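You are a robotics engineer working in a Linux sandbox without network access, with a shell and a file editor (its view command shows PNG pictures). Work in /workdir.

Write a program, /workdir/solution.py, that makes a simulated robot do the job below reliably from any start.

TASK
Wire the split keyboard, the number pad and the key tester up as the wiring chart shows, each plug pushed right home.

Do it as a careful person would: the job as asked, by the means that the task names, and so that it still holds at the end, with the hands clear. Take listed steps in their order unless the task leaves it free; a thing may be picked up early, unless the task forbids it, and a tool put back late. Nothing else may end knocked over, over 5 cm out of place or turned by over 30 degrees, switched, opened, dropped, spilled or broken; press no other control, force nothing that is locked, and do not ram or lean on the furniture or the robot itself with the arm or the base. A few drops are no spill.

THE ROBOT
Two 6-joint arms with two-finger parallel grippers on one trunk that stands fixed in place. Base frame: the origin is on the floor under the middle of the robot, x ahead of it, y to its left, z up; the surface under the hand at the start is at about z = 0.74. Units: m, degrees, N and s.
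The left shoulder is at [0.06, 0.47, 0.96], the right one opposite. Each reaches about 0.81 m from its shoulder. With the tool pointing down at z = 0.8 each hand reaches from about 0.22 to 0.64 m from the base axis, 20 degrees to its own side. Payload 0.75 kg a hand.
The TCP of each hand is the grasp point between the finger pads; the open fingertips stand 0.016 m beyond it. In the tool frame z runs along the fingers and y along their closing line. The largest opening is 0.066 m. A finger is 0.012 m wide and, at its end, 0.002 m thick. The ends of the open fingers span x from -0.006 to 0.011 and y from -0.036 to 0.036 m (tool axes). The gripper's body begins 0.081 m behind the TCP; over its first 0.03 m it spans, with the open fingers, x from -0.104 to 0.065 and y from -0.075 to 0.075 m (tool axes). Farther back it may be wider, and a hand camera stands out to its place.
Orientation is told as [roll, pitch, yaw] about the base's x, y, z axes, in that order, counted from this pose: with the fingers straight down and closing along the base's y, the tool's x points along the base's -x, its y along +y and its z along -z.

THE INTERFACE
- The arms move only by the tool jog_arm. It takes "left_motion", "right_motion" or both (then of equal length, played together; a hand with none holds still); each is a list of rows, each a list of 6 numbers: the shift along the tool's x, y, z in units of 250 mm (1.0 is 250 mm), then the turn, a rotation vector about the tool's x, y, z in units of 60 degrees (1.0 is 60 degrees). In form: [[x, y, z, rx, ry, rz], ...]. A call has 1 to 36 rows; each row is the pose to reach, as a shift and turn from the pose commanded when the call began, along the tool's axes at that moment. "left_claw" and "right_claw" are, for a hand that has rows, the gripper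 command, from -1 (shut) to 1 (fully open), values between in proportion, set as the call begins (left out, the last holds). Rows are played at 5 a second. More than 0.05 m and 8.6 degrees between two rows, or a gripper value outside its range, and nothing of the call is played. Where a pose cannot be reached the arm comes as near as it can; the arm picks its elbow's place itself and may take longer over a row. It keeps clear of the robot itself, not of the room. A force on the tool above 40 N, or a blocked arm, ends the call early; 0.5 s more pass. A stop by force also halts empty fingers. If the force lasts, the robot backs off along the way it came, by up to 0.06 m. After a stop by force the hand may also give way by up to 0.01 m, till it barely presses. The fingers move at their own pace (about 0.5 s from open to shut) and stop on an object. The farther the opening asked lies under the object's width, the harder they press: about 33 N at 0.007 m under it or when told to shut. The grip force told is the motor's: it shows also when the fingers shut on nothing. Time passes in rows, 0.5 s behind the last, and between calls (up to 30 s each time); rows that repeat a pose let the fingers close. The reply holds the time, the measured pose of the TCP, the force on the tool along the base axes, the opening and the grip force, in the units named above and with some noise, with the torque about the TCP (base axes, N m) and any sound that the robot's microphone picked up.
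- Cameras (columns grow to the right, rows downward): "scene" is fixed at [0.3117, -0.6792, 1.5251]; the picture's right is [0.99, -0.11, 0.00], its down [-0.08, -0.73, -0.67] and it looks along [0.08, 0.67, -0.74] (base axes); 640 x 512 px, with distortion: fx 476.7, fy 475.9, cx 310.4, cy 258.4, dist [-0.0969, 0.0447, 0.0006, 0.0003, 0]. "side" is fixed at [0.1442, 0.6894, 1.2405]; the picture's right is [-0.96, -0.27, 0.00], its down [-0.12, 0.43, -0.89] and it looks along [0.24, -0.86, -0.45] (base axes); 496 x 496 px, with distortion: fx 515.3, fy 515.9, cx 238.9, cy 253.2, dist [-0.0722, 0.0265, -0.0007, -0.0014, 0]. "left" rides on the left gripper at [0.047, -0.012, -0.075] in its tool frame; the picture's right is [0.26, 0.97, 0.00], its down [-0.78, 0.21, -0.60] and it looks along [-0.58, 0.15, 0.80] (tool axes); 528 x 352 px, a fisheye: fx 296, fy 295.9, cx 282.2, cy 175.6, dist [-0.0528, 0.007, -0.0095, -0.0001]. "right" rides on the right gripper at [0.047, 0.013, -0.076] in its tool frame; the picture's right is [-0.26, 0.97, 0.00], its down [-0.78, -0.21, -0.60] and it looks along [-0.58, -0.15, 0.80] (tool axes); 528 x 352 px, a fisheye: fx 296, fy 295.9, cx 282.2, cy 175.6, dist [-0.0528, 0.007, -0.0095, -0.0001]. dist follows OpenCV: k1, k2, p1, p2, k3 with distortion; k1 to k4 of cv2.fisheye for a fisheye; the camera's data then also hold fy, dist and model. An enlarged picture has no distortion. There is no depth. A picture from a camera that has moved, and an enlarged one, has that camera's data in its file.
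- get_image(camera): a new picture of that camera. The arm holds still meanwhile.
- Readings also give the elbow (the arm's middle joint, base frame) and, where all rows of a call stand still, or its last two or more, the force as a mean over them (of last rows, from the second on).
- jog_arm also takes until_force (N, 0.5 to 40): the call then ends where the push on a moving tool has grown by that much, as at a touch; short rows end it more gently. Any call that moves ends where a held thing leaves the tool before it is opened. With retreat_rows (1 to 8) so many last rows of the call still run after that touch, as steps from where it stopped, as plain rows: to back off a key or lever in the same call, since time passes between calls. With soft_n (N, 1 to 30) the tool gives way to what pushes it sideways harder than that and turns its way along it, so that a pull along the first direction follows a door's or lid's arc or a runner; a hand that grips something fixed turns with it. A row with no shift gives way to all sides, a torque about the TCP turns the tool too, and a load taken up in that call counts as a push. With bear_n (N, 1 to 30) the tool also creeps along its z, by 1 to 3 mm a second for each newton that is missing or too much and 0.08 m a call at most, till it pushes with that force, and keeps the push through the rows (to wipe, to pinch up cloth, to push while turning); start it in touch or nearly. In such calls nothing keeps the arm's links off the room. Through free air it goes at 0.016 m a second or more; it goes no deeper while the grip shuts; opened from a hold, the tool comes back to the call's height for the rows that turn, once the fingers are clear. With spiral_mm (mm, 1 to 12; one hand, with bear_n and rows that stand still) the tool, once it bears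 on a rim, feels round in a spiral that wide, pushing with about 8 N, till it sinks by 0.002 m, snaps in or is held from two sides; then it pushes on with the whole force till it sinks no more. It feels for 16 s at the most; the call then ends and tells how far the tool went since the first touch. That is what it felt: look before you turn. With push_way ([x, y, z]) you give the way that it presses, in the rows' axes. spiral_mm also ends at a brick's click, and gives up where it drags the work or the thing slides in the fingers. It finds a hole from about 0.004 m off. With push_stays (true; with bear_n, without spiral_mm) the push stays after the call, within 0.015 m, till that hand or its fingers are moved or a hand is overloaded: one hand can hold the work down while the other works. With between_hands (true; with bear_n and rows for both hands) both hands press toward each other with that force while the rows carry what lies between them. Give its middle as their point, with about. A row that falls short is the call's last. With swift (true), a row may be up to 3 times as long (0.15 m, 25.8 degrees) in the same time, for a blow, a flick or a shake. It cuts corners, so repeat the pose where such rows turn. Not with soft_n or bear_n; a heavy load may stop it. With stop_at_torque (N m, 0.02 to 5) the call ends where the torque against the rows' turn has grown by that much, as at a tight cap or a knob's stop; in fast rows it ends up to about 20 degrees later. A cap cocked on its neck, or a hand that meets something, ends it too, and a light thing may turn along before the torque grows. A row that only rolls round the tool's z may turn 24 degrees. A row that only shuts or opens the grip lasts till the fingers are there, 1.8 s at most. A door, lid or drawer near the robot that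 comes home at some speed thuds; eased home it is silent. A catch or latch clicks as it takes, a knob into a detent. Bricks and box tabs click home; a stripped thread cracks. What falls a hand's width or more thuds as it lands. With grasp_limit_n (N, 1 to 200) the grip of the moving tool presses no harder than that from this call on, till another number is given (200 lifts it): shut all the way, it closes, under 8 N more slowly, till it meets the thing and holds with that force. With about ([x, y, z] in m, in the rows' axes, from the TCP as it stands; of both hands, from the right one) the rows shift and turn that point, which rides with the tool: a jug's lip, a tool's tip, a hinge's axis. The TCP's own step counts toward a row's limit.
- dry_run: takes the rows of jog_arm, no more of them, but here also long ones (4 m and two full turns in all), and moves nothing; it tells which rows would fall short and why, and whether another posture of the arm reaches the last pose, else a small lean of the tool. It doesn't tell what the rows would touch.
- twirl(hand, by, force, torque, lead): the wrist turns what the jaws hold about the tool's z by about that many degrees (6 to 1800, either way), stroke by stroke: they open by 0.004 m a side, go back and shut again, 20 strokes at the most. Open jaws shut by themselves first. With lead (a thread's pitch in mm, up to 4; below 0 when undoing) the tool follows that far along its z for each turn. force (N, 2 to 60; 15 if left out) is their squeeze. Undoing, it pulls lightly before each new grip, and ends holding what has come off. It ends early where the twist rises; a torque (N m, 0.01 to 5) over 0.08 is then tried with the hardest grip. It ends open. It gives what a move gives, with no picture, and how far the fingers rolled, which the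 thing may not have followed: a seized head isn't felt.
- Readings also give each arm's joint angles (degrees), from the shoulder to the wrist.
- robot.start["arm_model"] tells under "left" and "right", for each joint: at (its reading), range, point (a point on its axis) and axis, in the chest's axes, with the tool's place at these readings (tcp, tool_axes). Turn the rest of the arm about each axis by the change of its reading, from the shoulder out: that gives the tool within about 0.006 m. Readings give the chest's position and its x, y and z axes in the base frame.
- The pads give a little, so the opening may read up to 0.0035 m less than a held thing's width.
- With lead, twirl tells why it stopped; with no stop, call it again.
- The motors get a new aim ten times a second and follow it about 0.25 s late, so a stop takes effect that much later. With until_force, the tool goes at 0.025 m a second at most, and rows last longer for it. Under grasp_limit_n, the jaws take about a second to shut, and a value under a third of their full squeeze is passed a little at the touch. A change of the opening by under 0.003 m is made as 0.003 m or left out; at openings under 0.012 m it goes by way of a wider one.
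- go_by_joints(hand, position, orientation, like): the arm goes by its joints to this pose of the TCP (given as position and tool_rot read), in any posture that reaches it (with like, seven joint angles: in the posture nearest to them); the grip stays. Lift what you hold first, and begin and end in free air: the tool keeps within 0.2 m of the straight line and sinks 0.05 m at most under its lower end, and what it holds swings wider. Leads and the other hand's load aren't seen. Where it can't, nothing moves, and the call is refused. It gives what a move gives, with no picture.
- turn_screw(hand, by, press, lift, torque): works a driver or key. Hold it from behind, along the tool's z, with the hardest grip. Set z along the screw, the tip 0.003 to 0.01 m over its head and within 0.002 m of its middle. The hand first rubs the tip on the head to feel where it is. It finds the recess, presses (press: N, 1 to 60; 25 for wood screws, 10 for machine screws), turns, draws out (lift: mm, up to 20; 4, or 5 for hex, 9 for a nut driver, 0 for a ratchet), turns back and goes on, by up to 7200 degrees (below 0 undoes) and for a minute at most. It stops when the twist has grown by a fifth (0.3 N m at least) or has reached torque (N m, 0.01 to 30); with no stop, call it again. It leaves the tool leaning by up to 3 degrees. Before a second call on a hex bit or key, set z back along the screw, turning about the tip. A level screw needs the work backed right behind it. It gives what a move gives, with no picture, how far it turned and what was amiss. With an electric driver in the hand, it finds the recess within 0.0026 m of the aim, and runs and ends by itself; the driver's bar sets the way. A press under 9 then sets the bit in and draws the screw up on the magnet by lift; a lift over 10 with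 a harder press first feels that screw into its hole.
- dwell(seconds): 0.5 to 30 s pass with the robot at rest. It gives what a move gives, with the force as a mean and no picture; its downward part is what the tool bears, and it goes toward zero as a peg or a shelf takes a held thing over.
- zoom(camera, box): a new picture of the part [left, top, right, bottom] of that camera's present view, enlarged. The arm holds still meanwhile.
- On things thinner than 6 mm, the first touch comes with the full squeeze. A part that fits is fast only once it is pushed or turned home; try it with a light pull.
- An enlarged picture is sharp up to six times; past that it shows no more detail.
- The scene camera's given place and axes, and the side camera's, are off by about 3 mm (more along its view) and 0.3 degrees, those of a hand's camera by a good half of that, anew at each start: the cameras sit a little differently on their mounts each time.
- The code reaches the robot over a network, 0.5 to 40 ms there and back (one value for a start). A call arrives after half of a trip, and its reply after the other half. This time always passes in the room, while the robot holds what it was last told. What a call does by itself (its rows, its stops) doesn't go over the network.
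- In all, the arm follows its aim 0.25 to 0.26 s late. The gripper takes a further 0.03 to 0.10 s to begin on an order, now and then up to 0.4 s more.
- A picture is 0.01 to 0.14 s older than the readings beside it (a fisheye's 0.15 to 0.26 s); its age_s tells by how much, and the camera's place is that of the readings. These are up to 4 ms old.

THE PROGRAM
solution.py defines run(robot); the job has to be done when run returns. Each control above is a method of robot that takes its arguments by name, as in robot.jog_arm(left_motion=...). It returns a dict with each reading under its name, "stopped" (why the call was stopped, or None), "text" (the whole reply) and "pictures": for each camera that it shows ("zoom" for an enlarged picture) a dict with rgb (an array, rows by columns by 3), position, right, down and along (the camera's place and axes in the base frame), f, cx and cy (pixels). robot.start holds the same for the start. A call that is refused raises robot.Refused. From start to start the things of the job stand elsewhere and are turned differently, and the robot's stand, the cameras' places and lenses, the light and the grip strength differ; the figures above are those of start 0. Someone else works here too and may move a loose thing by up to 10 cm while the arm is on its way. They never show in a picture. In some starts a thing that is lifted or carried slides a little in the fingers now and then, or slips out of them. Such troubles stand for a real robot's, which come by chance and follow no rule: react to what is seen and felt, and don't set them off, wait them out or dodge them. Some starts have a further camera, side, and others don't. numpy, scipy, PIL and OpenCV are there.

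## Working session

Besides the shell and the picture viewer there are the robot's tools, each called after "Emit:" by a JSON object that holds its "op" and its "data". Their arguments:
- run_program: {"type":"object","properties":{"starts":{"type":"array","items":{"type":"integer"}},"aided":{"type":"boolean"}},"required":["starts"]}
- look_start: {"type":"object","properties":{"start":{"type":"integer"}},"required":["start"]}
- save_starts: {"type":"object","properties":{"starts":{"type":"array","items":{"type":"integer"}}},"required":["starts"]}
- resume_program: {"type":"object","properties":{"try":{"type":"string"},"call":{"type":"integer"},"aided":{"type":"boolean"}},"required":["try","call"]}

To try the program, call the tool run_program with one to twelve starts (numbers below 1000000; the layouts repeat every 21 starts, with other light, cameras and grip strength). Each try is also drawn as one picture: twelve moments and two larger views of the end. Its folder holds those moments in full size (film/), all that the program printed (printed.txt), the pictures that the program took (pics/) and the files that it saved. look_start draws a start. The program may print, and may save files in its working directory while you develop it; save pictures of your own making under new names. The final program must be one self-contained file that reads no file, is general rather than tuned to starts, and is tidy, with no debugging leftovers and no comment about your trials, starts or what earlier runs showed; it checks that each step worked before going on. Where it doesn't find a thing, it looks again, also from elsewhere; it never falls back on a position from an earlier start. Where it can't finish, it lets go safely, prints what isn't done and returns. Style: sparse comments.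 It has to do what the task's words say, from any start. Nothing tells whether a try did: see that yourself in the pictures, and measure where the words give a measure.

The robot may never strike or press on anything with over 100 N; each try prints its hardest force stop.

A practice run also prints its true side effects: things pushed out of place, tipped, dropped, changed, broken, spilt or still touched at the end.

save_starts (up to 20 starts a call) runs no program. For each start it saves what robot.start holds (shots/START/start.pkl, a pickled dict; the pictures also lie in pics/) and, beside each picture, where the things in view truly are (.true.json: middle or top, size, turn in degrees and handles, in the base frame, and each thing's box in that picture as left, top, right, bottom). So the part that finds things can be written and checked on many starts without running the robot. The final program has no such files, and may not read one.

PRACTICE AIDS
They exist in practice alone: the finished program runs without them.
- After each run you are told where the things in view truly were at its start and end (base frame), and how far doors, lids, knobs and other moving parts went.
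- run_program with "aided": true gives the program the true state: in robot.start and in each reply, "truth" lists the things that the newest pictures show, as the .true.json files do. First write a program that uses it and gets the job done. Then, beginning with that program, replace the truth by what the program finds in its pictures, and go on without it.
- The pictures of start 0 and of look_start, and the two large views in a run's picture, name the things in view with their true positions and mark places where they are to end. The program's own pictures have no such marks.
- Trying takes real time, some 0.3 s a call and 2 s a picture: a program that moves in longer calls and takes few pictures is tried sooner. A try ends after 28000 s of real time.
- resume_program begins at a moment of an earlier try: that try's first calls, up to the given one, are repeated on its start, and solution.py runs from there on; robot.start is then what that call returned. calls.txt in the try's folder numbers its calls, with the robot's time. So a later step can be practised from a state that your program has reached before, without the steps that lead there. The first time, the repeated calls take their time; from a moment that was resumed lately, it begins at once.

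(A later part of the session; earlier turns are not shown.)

```bash
cd /workdir && sed -n 460,900p src/60_job.py
```

```text
    def before_row(self, place):
        """Whether a place lies on the table in front of the devices."""
        return place[0] > 0.22 and self.sockets[-1].pose[1, 3] - 0.1 < place[1] < self.sockets[0].pose[1, 3] + 0.02

    def has_slack(self, socket, place, run):
        """Whether the cord, at this run from the socket's plug, can be at a place without pulling at its other end."""
        twin = self.twin(socket)
        return twin.state == EMPTY or norm(carry(twin.pose, [-0.04, 0, 0]) - place) < LENGTHS[socket.colour] - run - 0.05

    def pulls(self, floor, plug, socket):
        """Ways to pull a plug away by its cord, as (cost, frame on the cord, shift), the best first."""
        start, pulls = plug.middle(), []
        runs = floor.runs_from(plug.colour, start)
        for crowd, T in floor.pinches(plug.colour, (runs > 0.04) & (runs < 0.2)):
            run = floor.at(runs, T[:3, 3])
            for length, yaw in product((0.05, 0.08, 0.11), range(70, 291, 22)):
                way = length * euler(yaw=yaw)[:, 0]
                end = T[:3, 3] + way
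                if norm(start - end) > run + 0.03 and self.before_row(end) and self.has_slack(socket, end, run):
                    rest = end + run * unit(start - end)
                    cost = (crowd / 6 + 12 * run + 8 * length + self.crowding(rest, plug.colour)
                            + 80 * max(0, rest[0] + 0.07 - socket.pose[0, 3]) + 8 * abs(rest[1] - socket.pose[1, 3]))
                    pulls.append((cost, T, way))
        return sorted(pulls, key=lambda pull: pull[0])

    def pinch_at(self, arm, T):
        """What it costs to take a cord at T, and the tool's pose for it."""
        turns = [tool_axes(pitch, heading(T) + yaw) for pitch, yaw in product((0, -12, -24), (0, 180))]
        tools = [frame(R, T[:3, 3] - R @ [2.5 * MM, 0, 16 * MM] - MM * UP) for R in turns]
        return min(((self.hold_cost(arm, tool, 0.02) + k / 10, tool) for k, tool in enumerate(tools)), key=lambda way: way[0])

    def plan_pull(self, arm, plug, socket):
        start = plug.middle()
        for aside in np.roll([0, -0.06, 0.06], socket.tries):
            view = self.overview(arm, [0.33, start[1] + aside, TABLE + 0.22], box_points(shift(*start), -200, 20, 140, 0))
            floor = Floor(view, start[:2] - [0.24, 0.2], start[:2] + [0.04, 0.2], TABLE + 3 * MM)
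            for cost, T, way in self.pulls(floor, plug, socket)[:90:3]:
                strain, tool = self.pinch_at(arm, T)
                if strain + arm.strain(shift(*way) @ tool) < 8:
                    log('  pull', '%.1f' % cost, T[:3, 3] * 1e3, heading(T), way * 1e3)
                    return tool, way
        raise Setback(f'the {plug.colour} cord cannot be taken')

    def drag(self, plug, socket):
        """Pulls a plug out of a tight place by its cord."""
        log('DRAG', plug.colour)
        arm = self.arms[int(plug.middle()[1] + 0.03 * (-1)**socket.tries < 0)]
        self.fumbles[plug.sort] += 1
        self.misses.append((plug.colour, plug.middle()))
        tool, way = self.plan_pull(arm, plug, socket)
        for back in (0.08, 0.045):
            place = carry(tool, [0, 0, 0.016])
            self.travel(arm, tool @ shift(z=-back))
            floor = Floor(self.look(arm, box_points(shift(*place), -45, 45, 45, 0)), place[:2] - 0.06, place[:2] + 0.06,
                          TABLE + 3 * MM)
            pinches = list(floor.pinches(plug.colour, norm(floor.points - place[:2], axis=-1) < 0.03))
            if not pinches:
                raise Setback(f'the {plug.colour} cord is not where it was')
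            _, tool = self.pinch_at(arm, min(pinches, key=lambda pinch: pinch[0] + norm(pinch[1][:3, 3] - place) / MM)[1])
        if not 0.002 < self.close_on(arm, tool, tool, 0.02) < 0.006:
            self.let_go(arm)
            raise Setback(f'the {plug.colour} cord was not gripped cleanly')
        start = shift(z=0.012) @ arm.pose()
        arm.step(shift(*way - 0.006 * UP) @ start, [start, shift(*way) @ start], force=NO_FORCE, pace=0.008)
        self.let_go(arm)
        self.fumbles[plug.sort] = self.fumbles[plug.sort] // 4 * 4 + 4

    def sight(self, arm, plug, socket=None, search=7):
        """Measures the plug in the fingers, and the socket through the gap between them."""
        if arm.value('width') < 0.005:
            self.let_go(arm)
            raise Setback(f'the {plug.colour} plug slipped out')
        H = plug.in_hand
        points = box_points(arm.pose() @ H, -34, PINS[plug.kind][0], 8, 5)
        view = self.look(arm, np.vstack([points, box_points(socket.pose, 0, 0, 8, 9)]) if socket else points)
        yaw = 180 * (H[0, 0] > 0)
        flat = frame(FINGERS_DOWN @ euler(0, np.degrees(np.arctan2(H[2, 0], abs(H[0, 0]))), yaw), H[:3, 3])
        pivot = shift(*carry(inv(flat), PAD))
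        starts = [view.tool @ flat @ pivot @ frame(euler(0, tilt), [x * MM, 0, z * MM]) @ inv(pivot) for x, z, tilt in SLIPS]
        P, share = best_fit(view, starts, plug.sort, spread(3, [1, 8, 1]), 2.5)
        log('  hand', (inv(view.tool) @ P)[:3, 3] * 1e3, angles(FINGERS_DOWN @ (inv(view.tool) @ P)[:3, :3]), '%.2f' % share)
        if share < 0.4:
            raise Setback(f'the {plug.colour} plug does not sit in the fingers')
        plug.in_hand = H = inv(view.tool) @ P
        arm.finger_offset = float(np.clip(H[1, 3], -0.003, 0.003))
        if not socket:
            return False
        hide_fingers(view, arm.value('width'), arm.finger_offset, 0.4 * MM)
        view.hide(view.pixels(body_points(plug.kind), P), 0.5 * view.scale(P))
        if socket.tries < 4 and -9 < self.tip(arm, plug, socket)[0] / MM < -2 and snagged(view, P, plug.kind):
            raise Setback(f'a cord hangs on the {plug.colour} plug')
        view.hide(view.pixels(pin_points(plug.kind), P), 0.5 * view.scale(P))
        for score, S in search_face(view, socket.pose, [socket.kind], search, search, (0,), 0.2)[:2]:
            S, share = fit_socket(view, S, socket.kind, spread(2.5, [0.5, 0.3, 1.5]), 1.0)
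            log('  sock', (inv(socket.pose) @ S)[:3, 3] * 1e3, '%.2f %.2f' % (score, share), np.array(likeness(view, S, socket.kind)) * 100, 'TIP', carry(inv(S) @ P, [socket.pin, 0, 0]) * 1e3, angles(inv(S) @ P))
            if share > 0.7 and score > 0.6:
                socket.pose = S
                return True
        return False

    def put_down(self):
        """Lays the held plug on the table, where it can be taken up again, and lets go."""
        arm, plug, socket = self.held
        plug.pose = arm.pose() @ plug.in_hand
        spot = self.free_spot(arm, plug, socket)
        if spot is None:
            spot = shift(0, 0, TABLE + 0.006 - plug.pose[2, 3]) @ shift(-0.03) @ plug.pose
        log('  lay', spot[:3, 3] * 1e3, heading(spot))
        tool = spot @ inv(plug.in_hand)
        arm.step(shift(z=0.003) @ tool, [shift(-0.012, 0, 0.01) @ arm.pose(), shift(z=CARRY_HEIGHT - spot[2, 3]) @ tool],
                 force=NO_FORCE, pace=0.02)
        plug.pose = spot
        self.let_go(arm)

    def let_go(self, arm):
        arm.grip(min(arm.value('width') + 0.011, WIDE_OPEN))
        self.held = None
        arm.step(shift(-0.003, 0, 0.035) @ arm.pose(), force=NO_FORCE, rest=0, pace=0.015)

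    # Plugging in

    def tip(self, arm, plug, socket):
        """The pin's tip in the socket's frame."""
        return carry(inv(socket.pose) @ arm.pose() @ plug.in_hand, [socket.pin, 0, 0])

    def tool_for(self, plug, socket, depth):
        return socket.pose @ shift(depth - socket.pin) @ inv(plug.in_hand)

    def check_hold(self, arm, plug, socket):
        tool = self.tool_for(plug, socket, socket.pin)
        x, _, z = carry(inv(socket.face()) @ tool, hand_points(arm.value('width'))).T
        overlap = SOCKET_HEIGHTS[plug.kind] + BODIES[plug.kind][2] / 2 * MM - z.min()
        if (arm.strain(tool) == np.inf or z.min() < 0.002 or ((x > -0.001) & (z < 0.072)).any()
                or overlap < (2.5 - 0.5 * socket.tries) * MM):
            raise Setback(f'the {plug.colour} plug sits badly in the fingers')

    def line_up(self, arm, plug, socket):
        """Brings the pin up to the hole, once the socket has shown past the plug."""
        seen = self.sight(arm, plug, socket, 10)
        for depth in (-0.013, -0.03, -0.02, -0.013):
            self.check_hold(arm, plug, socket)
            arm.step(self.tool_for(plug, socket, depth))
            seen = self.sight(arm, plug, socket, 7 if seen else 14) or seen
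            if seen and depth == -0.013:
                break
        if not seen and socket.tries < 2:
            raise Setback(f'{socket.name} does not show past the plug')
        arm.step(self.tool_for(plug, socket, -0.009))
        for depth in (-6.5, -4.5, -3.5, -3, -2.5):
            arm.nudge(carry(plug.in_hand, [socket.pin, 0, 0]), carry(socket.pose, [depth * MM, 0, 0]), learn=depth < -4)
            if depth in (-6.5, -3.5):
                self.sight(arm, plug, socket, 3)
            tip = self.tip(arm, plug, socket)
            log('  glide', depth, tip * 1e3)
            if depth > -5 and np.abs(tip[1:]).max() < 0.8 * MM:
                break
        arm.nudge(carry(plug.in_hand, [socket.pin, 0, 0]), carry(socket.pose, [1.0 * MM, 0, 0]), learn=False)

    def snapped(self):
        return self.rig.snaps > self.snaps

    def enter(self, arm, plug, socket):
        """Steers the pin over the plate under a light push till it sinks in; gives that push, or None."""
        push, aside, depth = 0.0, np.zeros(2), -np.inf
        for _ in range(14):
            if self.snapped():
                break
            self.sight(arm, plug)
            reached = self.tip(arm, plug, socket)[0]
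            if push > 4 and reached < min(-0.7, depth + 0.3) * MM:
                # The pin bears on the plate, so that is nearer along the line of sight than it looked.
                ray = (socket.pose - arm.pose() @ arm.camera)[:3, 3]
                socket.pose = shift(*ray * reached / (ray @ socket.pose[:3, 0])) @ socket.pose
                log('  nearer', reached * 1e3)
                push = 3.0
            depth, *miss = self.tip(arm, plug, socket) / MM
            log('  enter %.0f' % push, aside, np.r_[depth, miss], np.array(arm.value('contact_force')))
            off = np.abs(miss)
            if push > 11 or (depth > 1.0 and off.max() < 3):
                return push
            if off.max() > 5:
                break
            aside = np.where(off > 0.5, aside * (aside * miss < 0) - np.clip(0.5 * np.array(miss), -1, 1), aside / 2)
            aside = np.clip(aside, [-6, -4], [6, 4])
            push = 3.0 if push < 3 or off.max() > 1.9 else push + (3.0 if off.max() < 1.2 else 1.2)
            arm.step(self.tool_for(plug, socket, (depth + 1.5) * MM), force=socket.pose[:3, :3] @ np.r_[push, aside])
        return push if self.snapped() else None

    def press(self, arm, plug, socket, push):
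        """Pushes straight in, ever harder, till the plug snaps, and then once more."""
        for force in [force for force in (7, 11, 15, 18, 21, 24, 27, 30) if force > push]:
            depth, snapped = self.tip(arm, plug, socket)[0], self.snapped()
            if depth > socket.pin + 3 * MM or (force > 18 and depth < 0.5 * MM and not snapped):
                break
            push = min(push + 3, 30) if snapped else force
            arm.step(self.tool_for(plug, socket, depth + (0.7 if snapped else 1.5) * MM), force=push * socket.pose[:3, 0])
            log('    push', push, self.tip(arm, plug, socket) * 1e3, angles(inv(socket.pose) @ arm.pose() @ plug.in_hand), np.array(arm.value('contact_force')))
            if snapped:
                break
        snapped = self.snapped()
        log('  pressed', '%d' % push, self.tip(arm, plug, socket) * 1e3, int(snapped))
        arm.step(arm.pose(), force=NO_FORCE, rest=1)
        if not snapped:
            self.sight(arm, plug, socket, 4)
        socket.shortfall = 0.0 if snapped else max(0.0, socket.pin - self.tip(arm, plug, socket)[0])
        socket.state = HOME if snapped else STARTED if socket.shortfall < socket.pin - 2 * MM else EMPTY

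    def insert(self, arm, plug, socket):
        self.sight(arm, plug)
        self.check_hold(arm, plug, socket)
        before = self.tool_for(plug, socket, -0.022)
        above = shift(-0.008, 0, CARRY_HEIGHT - TABLE - SOCKET_HEIGHTS[socket.kind]) @ before
        if not arm.step(before, [above], pace=0.025):
            raise Setback('the hand was stopped on its way')
        self.snaps = self.rig.snaps
        for _ in range(4):
            self.line_up(arm, plug, socket)
            push = self.enter(arm, plug, socket)
            if push is not None:
                self.press(arm, plug, socket, push)
            if socket.state != EMPTY:
                return self.let_go(arm)
            log('  missed')
            arm.step(shift(*socket.pose[:3, 0] * -0.016) @ arm.pose(), force=NO_FORCE)
        raise Setback(f'the plug did not go into {socket.name}')

    def push_again(self, socket):
        """Takes hold of a plug that stands out of its socket and pushes it home."""
        log('JOB again', socket.name, socket.shortfall * 1e3)
        socket.pushes += 1
        _, arm, pitch = min(self.ways(socket), key=lambda way: way[0])
        plug = Plug(*socket.sort, socket.pose @ shift(-socket.shortfall), 3)
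        try:
            grasp = grasp_of(plug.kind, pitch)
            self.hover(arm, plug, grasp)
            goal = stance(plug) @ grasp
            self.close_on(arm, goal, goal, BODIES[plug.kind][1] * MM + 0.009)
            plug.in_hand = inv(arm.pose()) @ stance(plug)
            self.sight(arm, plug)
            socket.pose[:3, 3] = carry(arm.pose() @ plug.in_hand, [socket.shortfall, 0, 0])
            self.snaps = self.rig.snaps
            if socket.pushes == 3 and socket.shortfall > 1.5 * MM:
                self.take_out(arm, plug, socket)
            else:
                self.press(arm, plug, socket, 0)
        finally:
            self.let_go(arm)
            self.examine(socket)

    def take_out(self, arm, plug, socket):
        """Draws a plug that will not go home out of its socket, to begin anew."""
        arm.step(self.tool_for(plug, socket, -0.02), force=-4 * socket.pose[:3, 0], pace=0.004)
        socket.state, self.held = EMPTY, (arm, plug, socket)
        self.put_down()

    # Planning

    def hold_cost(self, arm, tool, opening):
        return np.inf if self.obstructed(tool, opening) else arm.strain(tool) + 0.3 * arm.strain(shift(z=0.04) @ tool)

    def grasp_cost(self, arm, pose, kind, pitch, flipped=False):
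        return self.hold_cost(arm, level(pose) @ grasp_of(kind, pitch, flipped), BODIES[kind][1] * MM + 0.009)

    def ways(self, socket):
        """The arms and pitches that can push a plug into this socket, as (cost, arm, pitch)."""
        liked = -16 + (0, -6, 5)[socket.tries % 3]
        ways = [(arm.strain(socket.pose @ grasp_of(socket.kind, pitch)) + ((pitch - liked) / 14)**2 + max(0, -32 - pitch) / 3,
                 arm, pitch)
                for arm in self.arms for pitch in PITCHES]
        ways = [way for way in ways if way[0] < np.inf]
        if not ways:
            raise Setback(f'{socket.name} is out of reach')
        least = min(way[0] for way in ways)
        return [(cost - least, arm, pitch) for cost, arm, pitch in ways]

    def best_way(self, pose, socket, ways):
        return min(((cost + self.grasp_cost(arm, pose, socket.kind, pitch), arm, pitch) for cost, arm, pitch in ways),
                   key=lambda way: way[0])

    def blocks(self, pose, socket):
        x, y, _ = carry(inv(socket.pose) @ pose, np.outer([6, -13, -30], EYE[0]) * MM).T
        return SOCKET_HEIGHTS[socket.kind] < 0.02 and ((x > -0.058) & (np.abs(y) < 0.02)).any()

    def free_spot(self, arm, plug, socket):
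        """A clear place to lay a held plug down, from which it can be plugged into its socket."""
        front = min(other.pose[0, 3] for other in self.sockets)
        ways, here, facing, spots = self.ways(socket), plug.middle(), heading(plug.pose), []
        yaws = (0, -40, 40) if abs(facing) < 90 else np.sign(facing) * np.array([0, 40, 80, 120])
        for back, aside, yaw in product((0.045, 0.07, 0.095, 0.12), np.arange(-0.2, 0.201, 0.02), yaws):
            middle = np.array([front - back - 0.013, here[1] + aside, TABLE + BODIES[plug.kind][2] / 2 * MM])
            spot = frame(euler(yaw=yaw), middle) @ shift(0.013)
            cost = (5 * norm(middle - here) + 12 * abs(middle[1] - socket.pose[1, 3]) + min(self.crowding(middle, plug.colour), 6)
                    + abs(yaw) / 20 + 4 * any(self.blocks(spot, other) for other in self.having(EMPTY)))
            if self.before_row(middle) and self.has_slack(socket, carry(spot, [-0.04, 0, 0]), 0.027):
                spots.append((cost, spot))
        best = (np.inf, None)
        for cost, spot in sorted(spots, key=lambda item: item[0]):
            if cost < best[0]:
                cost += self.hold_cost(arm, spot @ inv(plug.in_hand), BODIES[plug.kind][1] * MM + 0.011)
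            if cost < best[0]:
                cost += 2 * np.mean([min(self.best_way(spot @ frame(euler(yaw=swing)), socket, ways)[0], 8)
                                     for swing in (0, -25, 25)])
                best = min(best, (cost, spot), key=lambda item: item[0])
        return best[1]

    def shift_plug(self, plug, socket):
        """Moves a plug to a better place on the table."""
        holds = [(self.grasp_cost(arm, plug.pose, plug.kind, pitch, flipped) + ((pitch + 16) / 16)**2 + 3 * flipped,
                  k, pitch, flipped) for k, arm in enumerate(self.arms) for pitch in PITCHES for flipped in (False, True)]
        if min(holds)[0] == np.inf or self.fumbles[plug.sort] % 4 == 2:
            return self.drag(plug, socket)
        _, k, pitch, flipped = min(holds)
        log('SHIFT', plug.colour, k, pitch, flipped)
        self.pick(self.arms[k], plug, socket, pitch, flipped)
        self.put_down()

    def twin(self, socket):
        return next(other for other in self.sockets if other.colour == socket.colour and other is not socket)

    def hindrance(self, job, later):
        """What it costs to do a job before another: its cable is laid over the other's plug, or the like."""
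        (socket, plug), (other_socket, other) = job, later
        trail = [carry(socket.pose, [-0.055, 0, 0]), *carry(plug.pose, [[-0.055, 0, 0], [-0.11, 0, 0]])]
        cord = carry(other.pose, [[-0.035, 0, 0], [-0.11, 0, 0]])
        return (4 * max(0, 1 - distance_to(other.middle(), trail) / 0.04) + 6 * self.blocks(other.pose, socket)
                + max(0, 1 - distance_to(carry(other_socket.pose, [-0.04, 0, 0]), trail) / 0.03)
                + 2 * max(0, 1 - distance_to(plug.middle(), cord) / 0.025))

    def jobs(self):
        """The empty sockets, each with its loose plug."""
        jobs = []
        for socket in self.having(EMPTY):
            mates = [plug for plug in self.loose if plug.sort == socket.sort and all(plug is not job[1] for job in jobs)]
            side = (socket.pose - self.twin(socket).pose)[1, 3]
            if mates:
                jobs.append((socket, max(mates, key=lambda plug: plug.middle()[1] * side)))
        if not jobs:
            raise Setback('no loose plug was found')
        return jobs

    def next_job(self, jobs):
        """The first job of the order that tangles the cables least.

        A plug that is carried over a cable which lies on top of its own hooks it, and drags its end along if that is loose.
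        """
        plugs = dict(jobs)
        hindrance = {(job[0], later[0]): self.hindrance(job, later) for job, later in permutations(jobs, 2)}

        def steps(loose, layers):
            ys = {end: plugs[end].middle()[1] if end in loose else end.pose[1, 3] for end in self.sockets}
            for socket in loose:
                passed = [end for end in self.sockets if end.colour != socket.colour
                          and (ys[end] - ys[socket]) * (ys[end] - socket.pose[1, 3]) < 0]
                rest = tuple(other for other in loose if other is not socket)
                cost = (sum(hindrance[socket, other] for other in rest) + 0.3 * (self.twin(socket) in rest) * len(loose)**0.5
                        + sum(2.5 + 4 * (end in loose) for end in passed if (end.colour, socket.colour) in layers))
                yield cost + least(rest, layers | {(socket.colour, end.colour) for end in passed}), socket

        @lru_cache(None)
        def least(loose, layers):
            return min((cost for cost, _ in steps(loose, layers)), default=0)

        layers = frozenset(pair for pair, count in self.crossings.items() if count > max(5, self.crossings[pair[::-1]]))
        costs = {socket: cost + 2 * socket.tries + 3 * max(0, 2.2 - plugs[socket].quality)
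                 for cost, socket in steps(tuple(plugs), layers)}
        log('  order', sorted(layers), *['%s %.1f' % (socket.name, cost) for socket, cost in costs.items()])
        return min(jobs, key=lambda job: costs[job[0]])

    def plug_next(self):
        self.sweep()
        jobs = self.jobs()
        socket, plug = self.next_job(jobs)
        cost, arm, pitch = self.best_way(plug.pose, socket, self.ways(socket))
        blockers = [job for job in jobs if job[1] is not plug and self.blocks(job[1].pose, socket)]
        log('JOB', socket.name, plug.pose[:3, 3] * 1e3, angles(plug.pose), '%.2f' % plug.quality, arm.side, pitch, '%.1f' % cost, len(blockers))
        socket.tries += 1
        if blockers or cost > 6 + socket.tries or self.fumbles[plug.sort] % 4 == 2:
            self.shift_plug(*(blockers[0] if blockers else (socket, plug))[::-1])
            socket.tries -= 1
            return
        self.locate(arm, socket, pitch)
        if socket.device in self.squared:
            if not self.pick(arm, plug, socket, pitch):
                return self.put_down()
            self.insert(arm, plug, socket)
            self.loose.remove(plug)
            self.examine(socket)

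    def advance(self):
        """Does the next step; True once every plug has been seen home."""
        if not self.surveyed:
            self.survey()
        for device in DEVICES:
            empty = [socket for socket in self.having(EMPTY) if socket.device == device]
            if empty and device not in self.squared:
                self.square(min(empty, key=lambda socket: abs(socket.offset)))
        started = [socket for socket in self.having(STARTED) if socket.pushes < 5]
        if self.rig.pops > self.pops or not (started or self.having(EMPTY)):
            for socket in self.having(STARTED, HOME):
                if self.examine(socket) is None:
                    socket.state = STARTED
            self.pops = self.rig.pops
            return not self.having(EMPTY) and all(socket.pushes >= 5 for socket in self.having(STARTED))
        if started:
            self.push_again(started[0])
        else:
            self.plug_next()
        return False

    def run(self):
        for self.rounds in range(48):
            try:
                if self.advance():
                    return
            except Setback as setback:
                log('SETBACK', setback)
                if self.held:
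                    self.put_down()

    def withdraw(self):
        if self.held:
            self.put_down()
        for arm in self.arms:
            self.park(arm)


def run(robot):
    wiring = Wiring(robot)
    for step in (wiring.run, wiring.withdraw):
        try:
            step()
        except (Setback, robot.Refused) as problem:
            print('Stopped:', problem)
    for socket in wiring.having(EMPTY, STARTED):
        print(f'Not done: the {socket.colour} plug is not home in {socket.name}.')
```

```bash
cd /workdir && cat src/10_geometry.py src/20_sockets.py && cat work/dev.py
```

```text
import re
from collections import Counter
from functools import lru_cache
from itertools import permutations, product

import cv2
import numpy as np
from scipy.ndimage import gaussian_filter1d
from scipy.spatial.transform import Rotation

MM = 1e-3
TABLE = 0.74
EYE = np.eye(3)
UP = EYE[2]
FINGERS_DOWN = np.diag([-1.0, 1.0, -1.0])
inv = np.linalg.inv
norm = np.linalg.norm


def frame(R=EYE, p=(0, 0, 0)):
    T = np.eye(4)
    T[:3, :3], T[:3, 3] = R, p
    return T


def shift(x=0.0, y=0.0, z=0.0):
    return frame(p=(x, y, z))


def turned(vector):
    return cv2.Rodrigues(np.array(vector, float))[0]


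def turn_of(R):
    return Rotation.from_matrix(R).as_rotvec()


def euler(roll=0.0, pitch=0.0, yaw=0.0):
    return Rotation.from_euler('xyz', [roll, pitch, yaw], degrees=True).as_matrix()


def angles(T):
    return Rotation.from_matrix(T[:3, :3]).as_euler('xyz', degrees=True)


def heading(T):
    return float(np.degrees(np.arctan2(T[1, 0], T[0, 0])))


def level(T):
    return frame(euler(yaw=heading(T)), T[:3, 3])


def carry(T, points):
    return np.asarray(points, float) @ T[:3, :3].T + T[:3, 3]


def gap(A, B):
    """Shift and turn from A to B, in A's axes."""
    D = inv(A) @ B
    return np.r_[D[:3, 3], turn_of(D[:3, :3])]


def stepped(T, step):
    return T @ frame(turned(step[3:]), step[:3])


def spread(mm, degrees):
    return np.r_[np.ones(3) * mm * MM, np.ones(3) * np.radians(degrees)]


def unit(v):
    return v / (norm(v, axis=-1, keepdims=True) + 1e-12)


def sample(image, uv, outside=0.0):
    uv = uv.astype(np.float32)
    return cv2.remap(image, uv[..., 0], uv[..., 1], cv2.INTER_LINEAR, borderValue=(outside,) * 3)


class View:
    """A picture with its camera. pose is the camera's frame: x right, y down, z along."""

    def __init__(self, picture):
        self.rgb = np.asarray(picture['rgb'], np.float32)
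        self.size = np.array(self.rgb.shape[1::-1])
        axes = np.array([picture['right'], picture['down'], picture['along']], float).T
        self.pose = frame(Rotation.from_matrix(axes).as_matrix(), picture['position'])
        self.f = np.array([picture['f'], picture.get('fy', picture['f'])], float)
        self.centre = np.array([picture['cx'], picture['cy']], float)
        self.model, self.dist = picture.get('model'), picture.get('dist')
        self.hidden = np.zeros(self.rgb.shape[:2], np.uint8)

    def lens(self, points):
        x, y, z = np.moveaxis(np.asarray(points, float), -1, 0)
        k = self.dist
        if self.model == 'fisheye':
            r = np.hypot(x, y) + 1e-12
            a = np.minimum(np.arctan2(r, z), 1.15)
            gain = a * (1 + k[0] * a**2 + k[1] * a**4 + k[2] * a**6 + k[3] * a**8) / r
            x, y = x * gain, y * gain
        else:
            z = np.maximum(z, MM)
            x, y = x / z, y / z
            if self.model and k is not None:
                r = np.minimum(x * x + y * y, 1.0)
                gain = 1 + k[0] * r + k[1] * r**2 + k[4] * r**3
                x, y = (x * gain + 2 * k[2] * x * y + k[3] * (r + 2 * x * x),
                        y * gain + 2 * k[3] * x * y + k[2] * (r + 2 * y * y))
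        return np.stack([x, y], -1) * self.f + self.centre

    def pixels(self, points, T=np.eye(4)):
        return self.lens(carry(inv(self.pose) @ T, points))

    def scale(self, T):
        """Pixels a millimetre at T."""
        return self.f[0] * MM / max(carry(inv(self.pose), T[:3, 3])[2], 0.02)

    def hide(self, outline, margin=0, mask=None):
        mask = self.hidden if mask is None else mask
        hull = cv2.convexHull(np.clip(outline, -5000, 5000).round().astype(np.int32))
        cv2.fillConvexPoly(mask, hull, 1)
        if margin >= 1:
            cv2.polylines(mask, [hull], True, 1, int(2 * margin))

    def shows(self, uv, mask=None):
        mask = self.hidden if mask is None else mask
        inside = ((uv >= 3) & (uv <= self.size - 4)).all(-1)
        ij = np.clip(uv.round(), 0, self.size - 1).astype(int)
        return inside & (mask[ij[..., 1], ij[..., 0]] == 0)


def find_edges(image, uv, normals, reach):
    """Where the image falls most steeply along each normal: offset (px) and height of the fall."""
    step = 0.5
    offsets = np.arange(-reach - 4, reach + 4.01, step)
    profile = sample(image, uv[:, None] + normals[:, None] * offsets[:, None], np.nan)
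    slope = -np.nan_to_num(gaussian_filter1d(profile, 1.1 / step, axis=1, order=1, truncate=3)) / step
    favour = np.where(np.abs(offsets) <= reach, 1 - 0.4 * (offsets / reach)**2, 0)
    k = np.clip((slope * favour).argmax(1), 1, len(offsets) - 2)
    rows = np.arange(len(k))
    for _ in range(2):
        k = np.clip(k + np.stack([slope[rows, k + d] for d in (-1, 0, 1)]).argmax(0) - 1, 1, len(offsets) - 2)
    a, b, c = (slope[rows, k + d] for d in (-1, 0, 1))
    peak = (b >= a) & (b >= c) & (b > 0)
    return offsets[k] + step * np.clip(0.5 * (a - c) / (a - 2 * b + c - 1e-9), -1, 1), 3.5 * b * peak


def fit_pose(view, T, match, reaches, prior, leeway):
    """Moves T till its outline lies on the edges that match(T, reach) finds; gives T and the share that fits."""
    share = 0.0
    for reach in reaches:
        points, found, normals, good = match(T, reach)
        if good.sum() < 10:
            return T, 0.0
        points, found, normals = points[good], found[good], normals[good]
        tolerance = max(0.6, reach / 4)
        for k in range(5):
            here = view.pixels(points, T)
            miss = ((found - here) * normals).sum(1)
            J = np.stack([((view.pixels(points, stepped(T, 1e-6 * e)) - here) * normals).sum(1) / 1e-6
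                          for e in np.eye(6)], 1)
            width = tolerance * (3, 2, 1, 1, 1)[k]
            weight = 1 / (1 + (miss / width)**2)**2 / (1.5 * tolerance)**2
            H = J.T @ (J * weight[:, None]) + np.diag(leeway**-2.0)
            T = stepped(T, np.linalg.solve(H, J.T @ (weight * miss) + gap(T, prior) / leeway**2))
        miss = ((found - view.pixels(points, T)) * normals).sum(1)
        share = (np.abs(miss) < max(1.0, 0.12 * view.scale(T))).sum() / len(good)
    return T, share


# Sockets. Frame: middle of the plate, x into the device, z up. Sizes in mm.
PLATE = (20.1, 10.85)
HOLES = {'barrel': (6.65, 6.65), 'usb_a': (13.25, 5.75), 'usb_c': (9.65, 3.7), 'jack': (4.65, 4.65)}
SOCKET_HEIGHTS = {'barrel': 28.5 * MM, 'usb_a': 28.5 * MM, 'usb_c': 14 * MM, 'jack': 14 * MM}
ROUND = ('barrel', 'jack')
HOLE_RISE = 0.3


def on_face(yz, rise=0.0):
    return np.concatenate([np.full(yz.shape[:-1] + (1,), -rise), yz], -1) * MM


def rectangle(size, counts):
    points, normals = [], []
    for side in (-1, 1):
        for axis in (0, 1):
            p, n = np.zeros((2, counts[1 - axis], 2))
            p[:, 1 - axis] = np.linspace(-1, 1, len(p)) * (size[1 - axis] / 2 - min(1.2, size[1] / 8))
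            p[:, axis], n[:, axis] = side * size[axis] / 2, side
            points.append(p)
            normals.append(n)
    return np.vstack(points), np.vstack(normals)


def socket_outline(kind):
    """Outline points, and a step from each towards its darker side."""
    p, n = rectangle(PLATE, (30, 16))
    points, steps = [on_face(p)], [on_face(n)]
    if kind in ROUND:
        a = np.linspace(0, 2 * np.pi, 32, endpoint=False)
        n = np.c_[np.cos(a), np.sin(a)]
        p = n * HOLES[kind] / 2
    elif kind:
        p, n = rectangle(HOLES[kind], (14, 6))
    if kind:
        points.append(on_face(p, HOLE_RISE))
        steps.append(on_face(-n))
    return np.vstack(points), np.vstack(steps)


def socket_pattern(kind, yz):
    y, z = np.abs(yz[..., 0]), np.abs(yz[..., 1])
    w, h = HOLES[kind]
    hole = np.hypot(y, z) < w / 2 if kind in ROUND else (y < w / 2) & (z < h / 2)
    return ((y < PLATE[0] / 2) & (z < PLATE[1] / 2) & ~hole).astype(np.float32)


def face_grid(half_width, low, high, step):
    return np.stack(np.meshgrid(np.arange(-half_width, half_width + 1e-6, step),
                                np.arange(low, high + 1e-6, step)), -1)


def shade(view):
    if not hasattr(view, 'shade'):
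        view.shade = np.log(cv2.GaussianBlur(view.rgb @ np.float32([0.5, 0.4, 0.1]), (0, 0), 0.6) + 12)
        view.grey = view.rgb @ np.float32([0.5, 0.4, 0.1])
    return view.shade


def likeness(view, T, kind):
    """Correlation of what shows at T with a socket of this kind, and the share of it that shows."""
    yz = face_grid(12, -7.4, 6.8, 0.3)
    uv = view.pixels(on_face(yz), T)
    seen = view.shows(uv)
    pattern = socket_pattern(kind, yz)[seen]
    if seen.mean() < 0.1 or pattern.std() < 0.1:
        return 0.0, 0.0
    return float(np.nan_to_num(np.corrcoef(sample(shade(view), uv)[seen], pattern)[0, 1])), float(seen.mean())


def fit_socket(view, T, kind, leeway, reach=0.8):
    shade(view)
    points, steps = socket_outline(kind)
    along = np.cross(steps, EYE[0])

    def match(T, reach):
        uv = view.pixels(points, T)
        tangent = view.pixels(points + 0.01 * along, T) - uv
        normals = unit(tangent[:, ::-1] * [1, -1])
        normals *= np.sign(((view.pixels(points + 0.01 * steps, T) - uv) * normals).sum(1))[:, None]
        seen = view.shows(uv)
        if not seen.any():
            return points, uv, normals, seen
        uv, normals = uv[seen], normals[seen]
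        offset, fall = find_edges(view.grey, uv, normals, reach)
        found = uv + normals * offset[:, None]
        return points[seen], found, normals, (fall > max(2.5, 0.3 * np.median(fall))) & view.shows(found)

    reaches = np.maximum(np.array([1, 0.6, 0.3, 0.2]) * reach * view.scale(T), [3, 2.5, 2, 2])
    return fit_pose(view, T, match, reaches, T, leeway)


def search_face(view, T, kinds, half_width, half_height, slants, least):
    """Likely sockets in the plane of T, of which at least a given share shows: (correlation, frame), best first."""
    step = 0.5
    yz = face_grid(half_width + 14, -half_height - 9, half_height + 9, step)
    uv = view.pixels(on_face(yz), T)
    seen = view.shows(uv).astype(np.float32)
    image = sample(cv2.GaussianBlur(shade(view), (0, 0), max(0.5, 0.2 * view.scale(T))), uv)
    image = (image - np.median(image)) * seen
    local = face_grid(14, -9, 9, step)
    best = 0.0
    for slant in slants:
        warped = np.stack([local[..., 0], local[..., 1] - slant * local[..., 0]], -1)
        window = ((np.abs(warped[..., 0]) < 12) & (np.abs(warped[..., 1]) < 7.1)).astype(np.float32)
        count = cv2.matchTemplate(seen, window, cv2.TM_CCORR) + 1e-3
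        mean = cv2.matchTemplate(image, window, cv2.TM_CCORR) / count
        variance = cv2.matchTemplate(image**2, window, cv2.TM_CCORR) / count - mean**2
        for kind in kinds:
            pattern = socket_pattern(kind, warped)
            lit = cv2.matchTemplate(seen, pattern, cv2.TM_CCORR) / count
            both = cv2.matchTemplate(image, pattern, cv2.TM_CCORR) / count
            score = (both - mean * lit) / np.sqrt((np.abs(variance) + 0.002) * (np.abs(lit - lit**2) + 0.01))
            best = np.maximum(best, score * (count > least * window.sum()))
    peaks = np.argwhere((best > 0.45) & (best >= cv2.dilate(best, np.ones((9, 17), np.uint8))))
    middle = np.array(local.shape[:2]) // 2
    found = [(float(best[tuple(at)]), T @ shift(*on_face(yz[tuple(at + middle)]))) for at in peaks]
    return sorted(found, key=lambda item: -item[0])


def find_sockets(view, T, depth, half_width, half_height):
    """All sockets that show whole in a box about T (mm), as (kind, frame)."""
    found, tried, sockets = [], [], []
    for x in np.linspace(-depth, depth, 1 + 2 * int(np.ceil(depth / 14))):
        found += search_face(view, T @ shift(x * MM), ('barrel', 'usb_a', 'usb_c'), half_width, half_height,
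                             (-0.2, -0.1, 0, 0.1, 0.2), 0.9)
    for first, S in sorted(found, key=lambda item: -item[0]):
        spot = view.pixels(S[:3, 3])
        if len(tried) >= 8 or any(norm(spot - other) < 4 * view.scale(S) for other in tried):
            continue
        tried.append(spot)
        S, _ = fit_socket(view, S, None, spread(20, [4, 4, 15]), 1.6)
        kind = max(HOLES, key=lambda kind: likeness(view, S, kind)[0])
        S, share = fit_socket(view, S, kind, spread(20, 10), 0.6)
        score, seen = likeness(view, S, kind)
        upright = S[2, 2] > np.cos(np.radians(11)) and abs(S[2, 3] - TABLE - SOCKET_HEIGHTS[kind]) < 0.02
        log('    cand', kind, S[:3, 3] * 1e3, angles(S), '%.2f %.2f %.2f %.2f' % (first, share, score, seen)) if score > 0.7 else 0
        if share > 0.75 and score > 0.8 and seen > 0.9 and upright:
            if all(norm(S[:3, 3] - other[:3, 3]) > 0.01 for _, other in sockets):
                sockets.append((kind, S))
    return sockets


import pickle, time
_log = open('log.txt', 'w')
np.set_printoptions(precision=1, suppress=True, linewidth=200)
def log(*a):
    print(' '.join(' '.join(str(x).split()) if not isinstance(x, str) else x for x in a).replace('[ ', '['), file=_log, flush=True)
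_n = [0]
def keep(picture, view, rig, arm):
    d = {k: v for k, v in rig.reply.items() if k not in ('pictures', 'arm_model')}
    d.update(pose=view.pose, tool=view.tool, balance=view.balance, side=arm.side, offset=arm.finger_offset)
    p = dict(picture); p['rgb'] = cv2.imencode('.jpg', np.asarray(picture['rgb']), [1, 97, cv2.IMWRITE_JPEG_SAMPLING_FACTOR, cv2.IMWRITE_JPEG_SAMPLING_FACTOR_444])[1]
    pickle.dump((p, d), open('%03d_%s.pkl' % (_n[0], arm.side), 'wb'))
    _n[0] += 1
    return '%d call %d t %.0f' % (_n[0] - 1, _calls[0], rig.reply['time'])
_call = Rig.call
_calls = [0]
_last = {}
def _logged(self, name, **kw):
    _calls[0] += 1
    r = _call(self, name, **kw)
    extra = [l for l in r['text'].split('\n') if not l.startswith(('left', 'right', 'chest', 'time', 'every row', 'truth')) and not (l.startswith('stops so far') and not r.get('stopped'))]
    if extra and name not in ('zoom', 'get_image'): log('   [%d %s t=%.1f]' % (_calls[0], name, self.reply['time']), *[e[:200] for e in extra])
    return r
Rig.call = _logged
_advance = Wiring.advance
def _dumping(self):
    robot, self.rig.robot, look, self.look = self.rig.robot, None, self.look, None
    plain = lambda o, skip=(): {k: v for k, v in vars(o).items() if k not in skip}
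    if RESUME and not _last.get('resumed'):
        _last['resumed'] = 1
        d = pickle.load(open(RESUME, 'rb'))
        vars(self).update(d['w']); vars(self.rig).update(d['rig'])
        for o, v in zip(self.sockets + self.arms, d['s'] + d['a']): vars(o).update(v)
    else:
        pickle.dump(dict(w=plain(self, ('rig', 'arms', 'look', 'sockets', 'loose', 'held')), s=[plain(s) for s in self.sockets],
                         a=[plain(a, ('rig', 'wide')) for a in self.arms], rig=dict(snaps=self.rig.snaps, pops=self.rig.pops)), open('state_%04d.st' % _calls[0], 'wb'))
    self.rig.robot, self.look = robot, look
    log('ROUND', self.rounds, 'call', _calls[0])
    HOOK(self)
    return _advance(self)
Wiring.advance = _dumping
_rig_init = Rig.__init__
def _resuming(self, robot):
    if RESUME:
        class R: pass
        first = pickle.load(open(RESUME.rsplit('/', 1)[0] + '/first.st', 'rb'))
        r = R(); r.start = first
        _rig_init(self, r)
        self.robot, self.reply = robot, {**first, **robot.start}
        _calls[0] = int(RESUME[-7:-3])
    else:
        first = dict(robot.start)
        _rig_init(self, robot)
    pickle.dump({k: v for k, v in first.items() if k != 'truth'}, open('first.st', 'wb'))
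Rig.__init__ = _resuming
RESUME = None
def HOOK(w): pass
```

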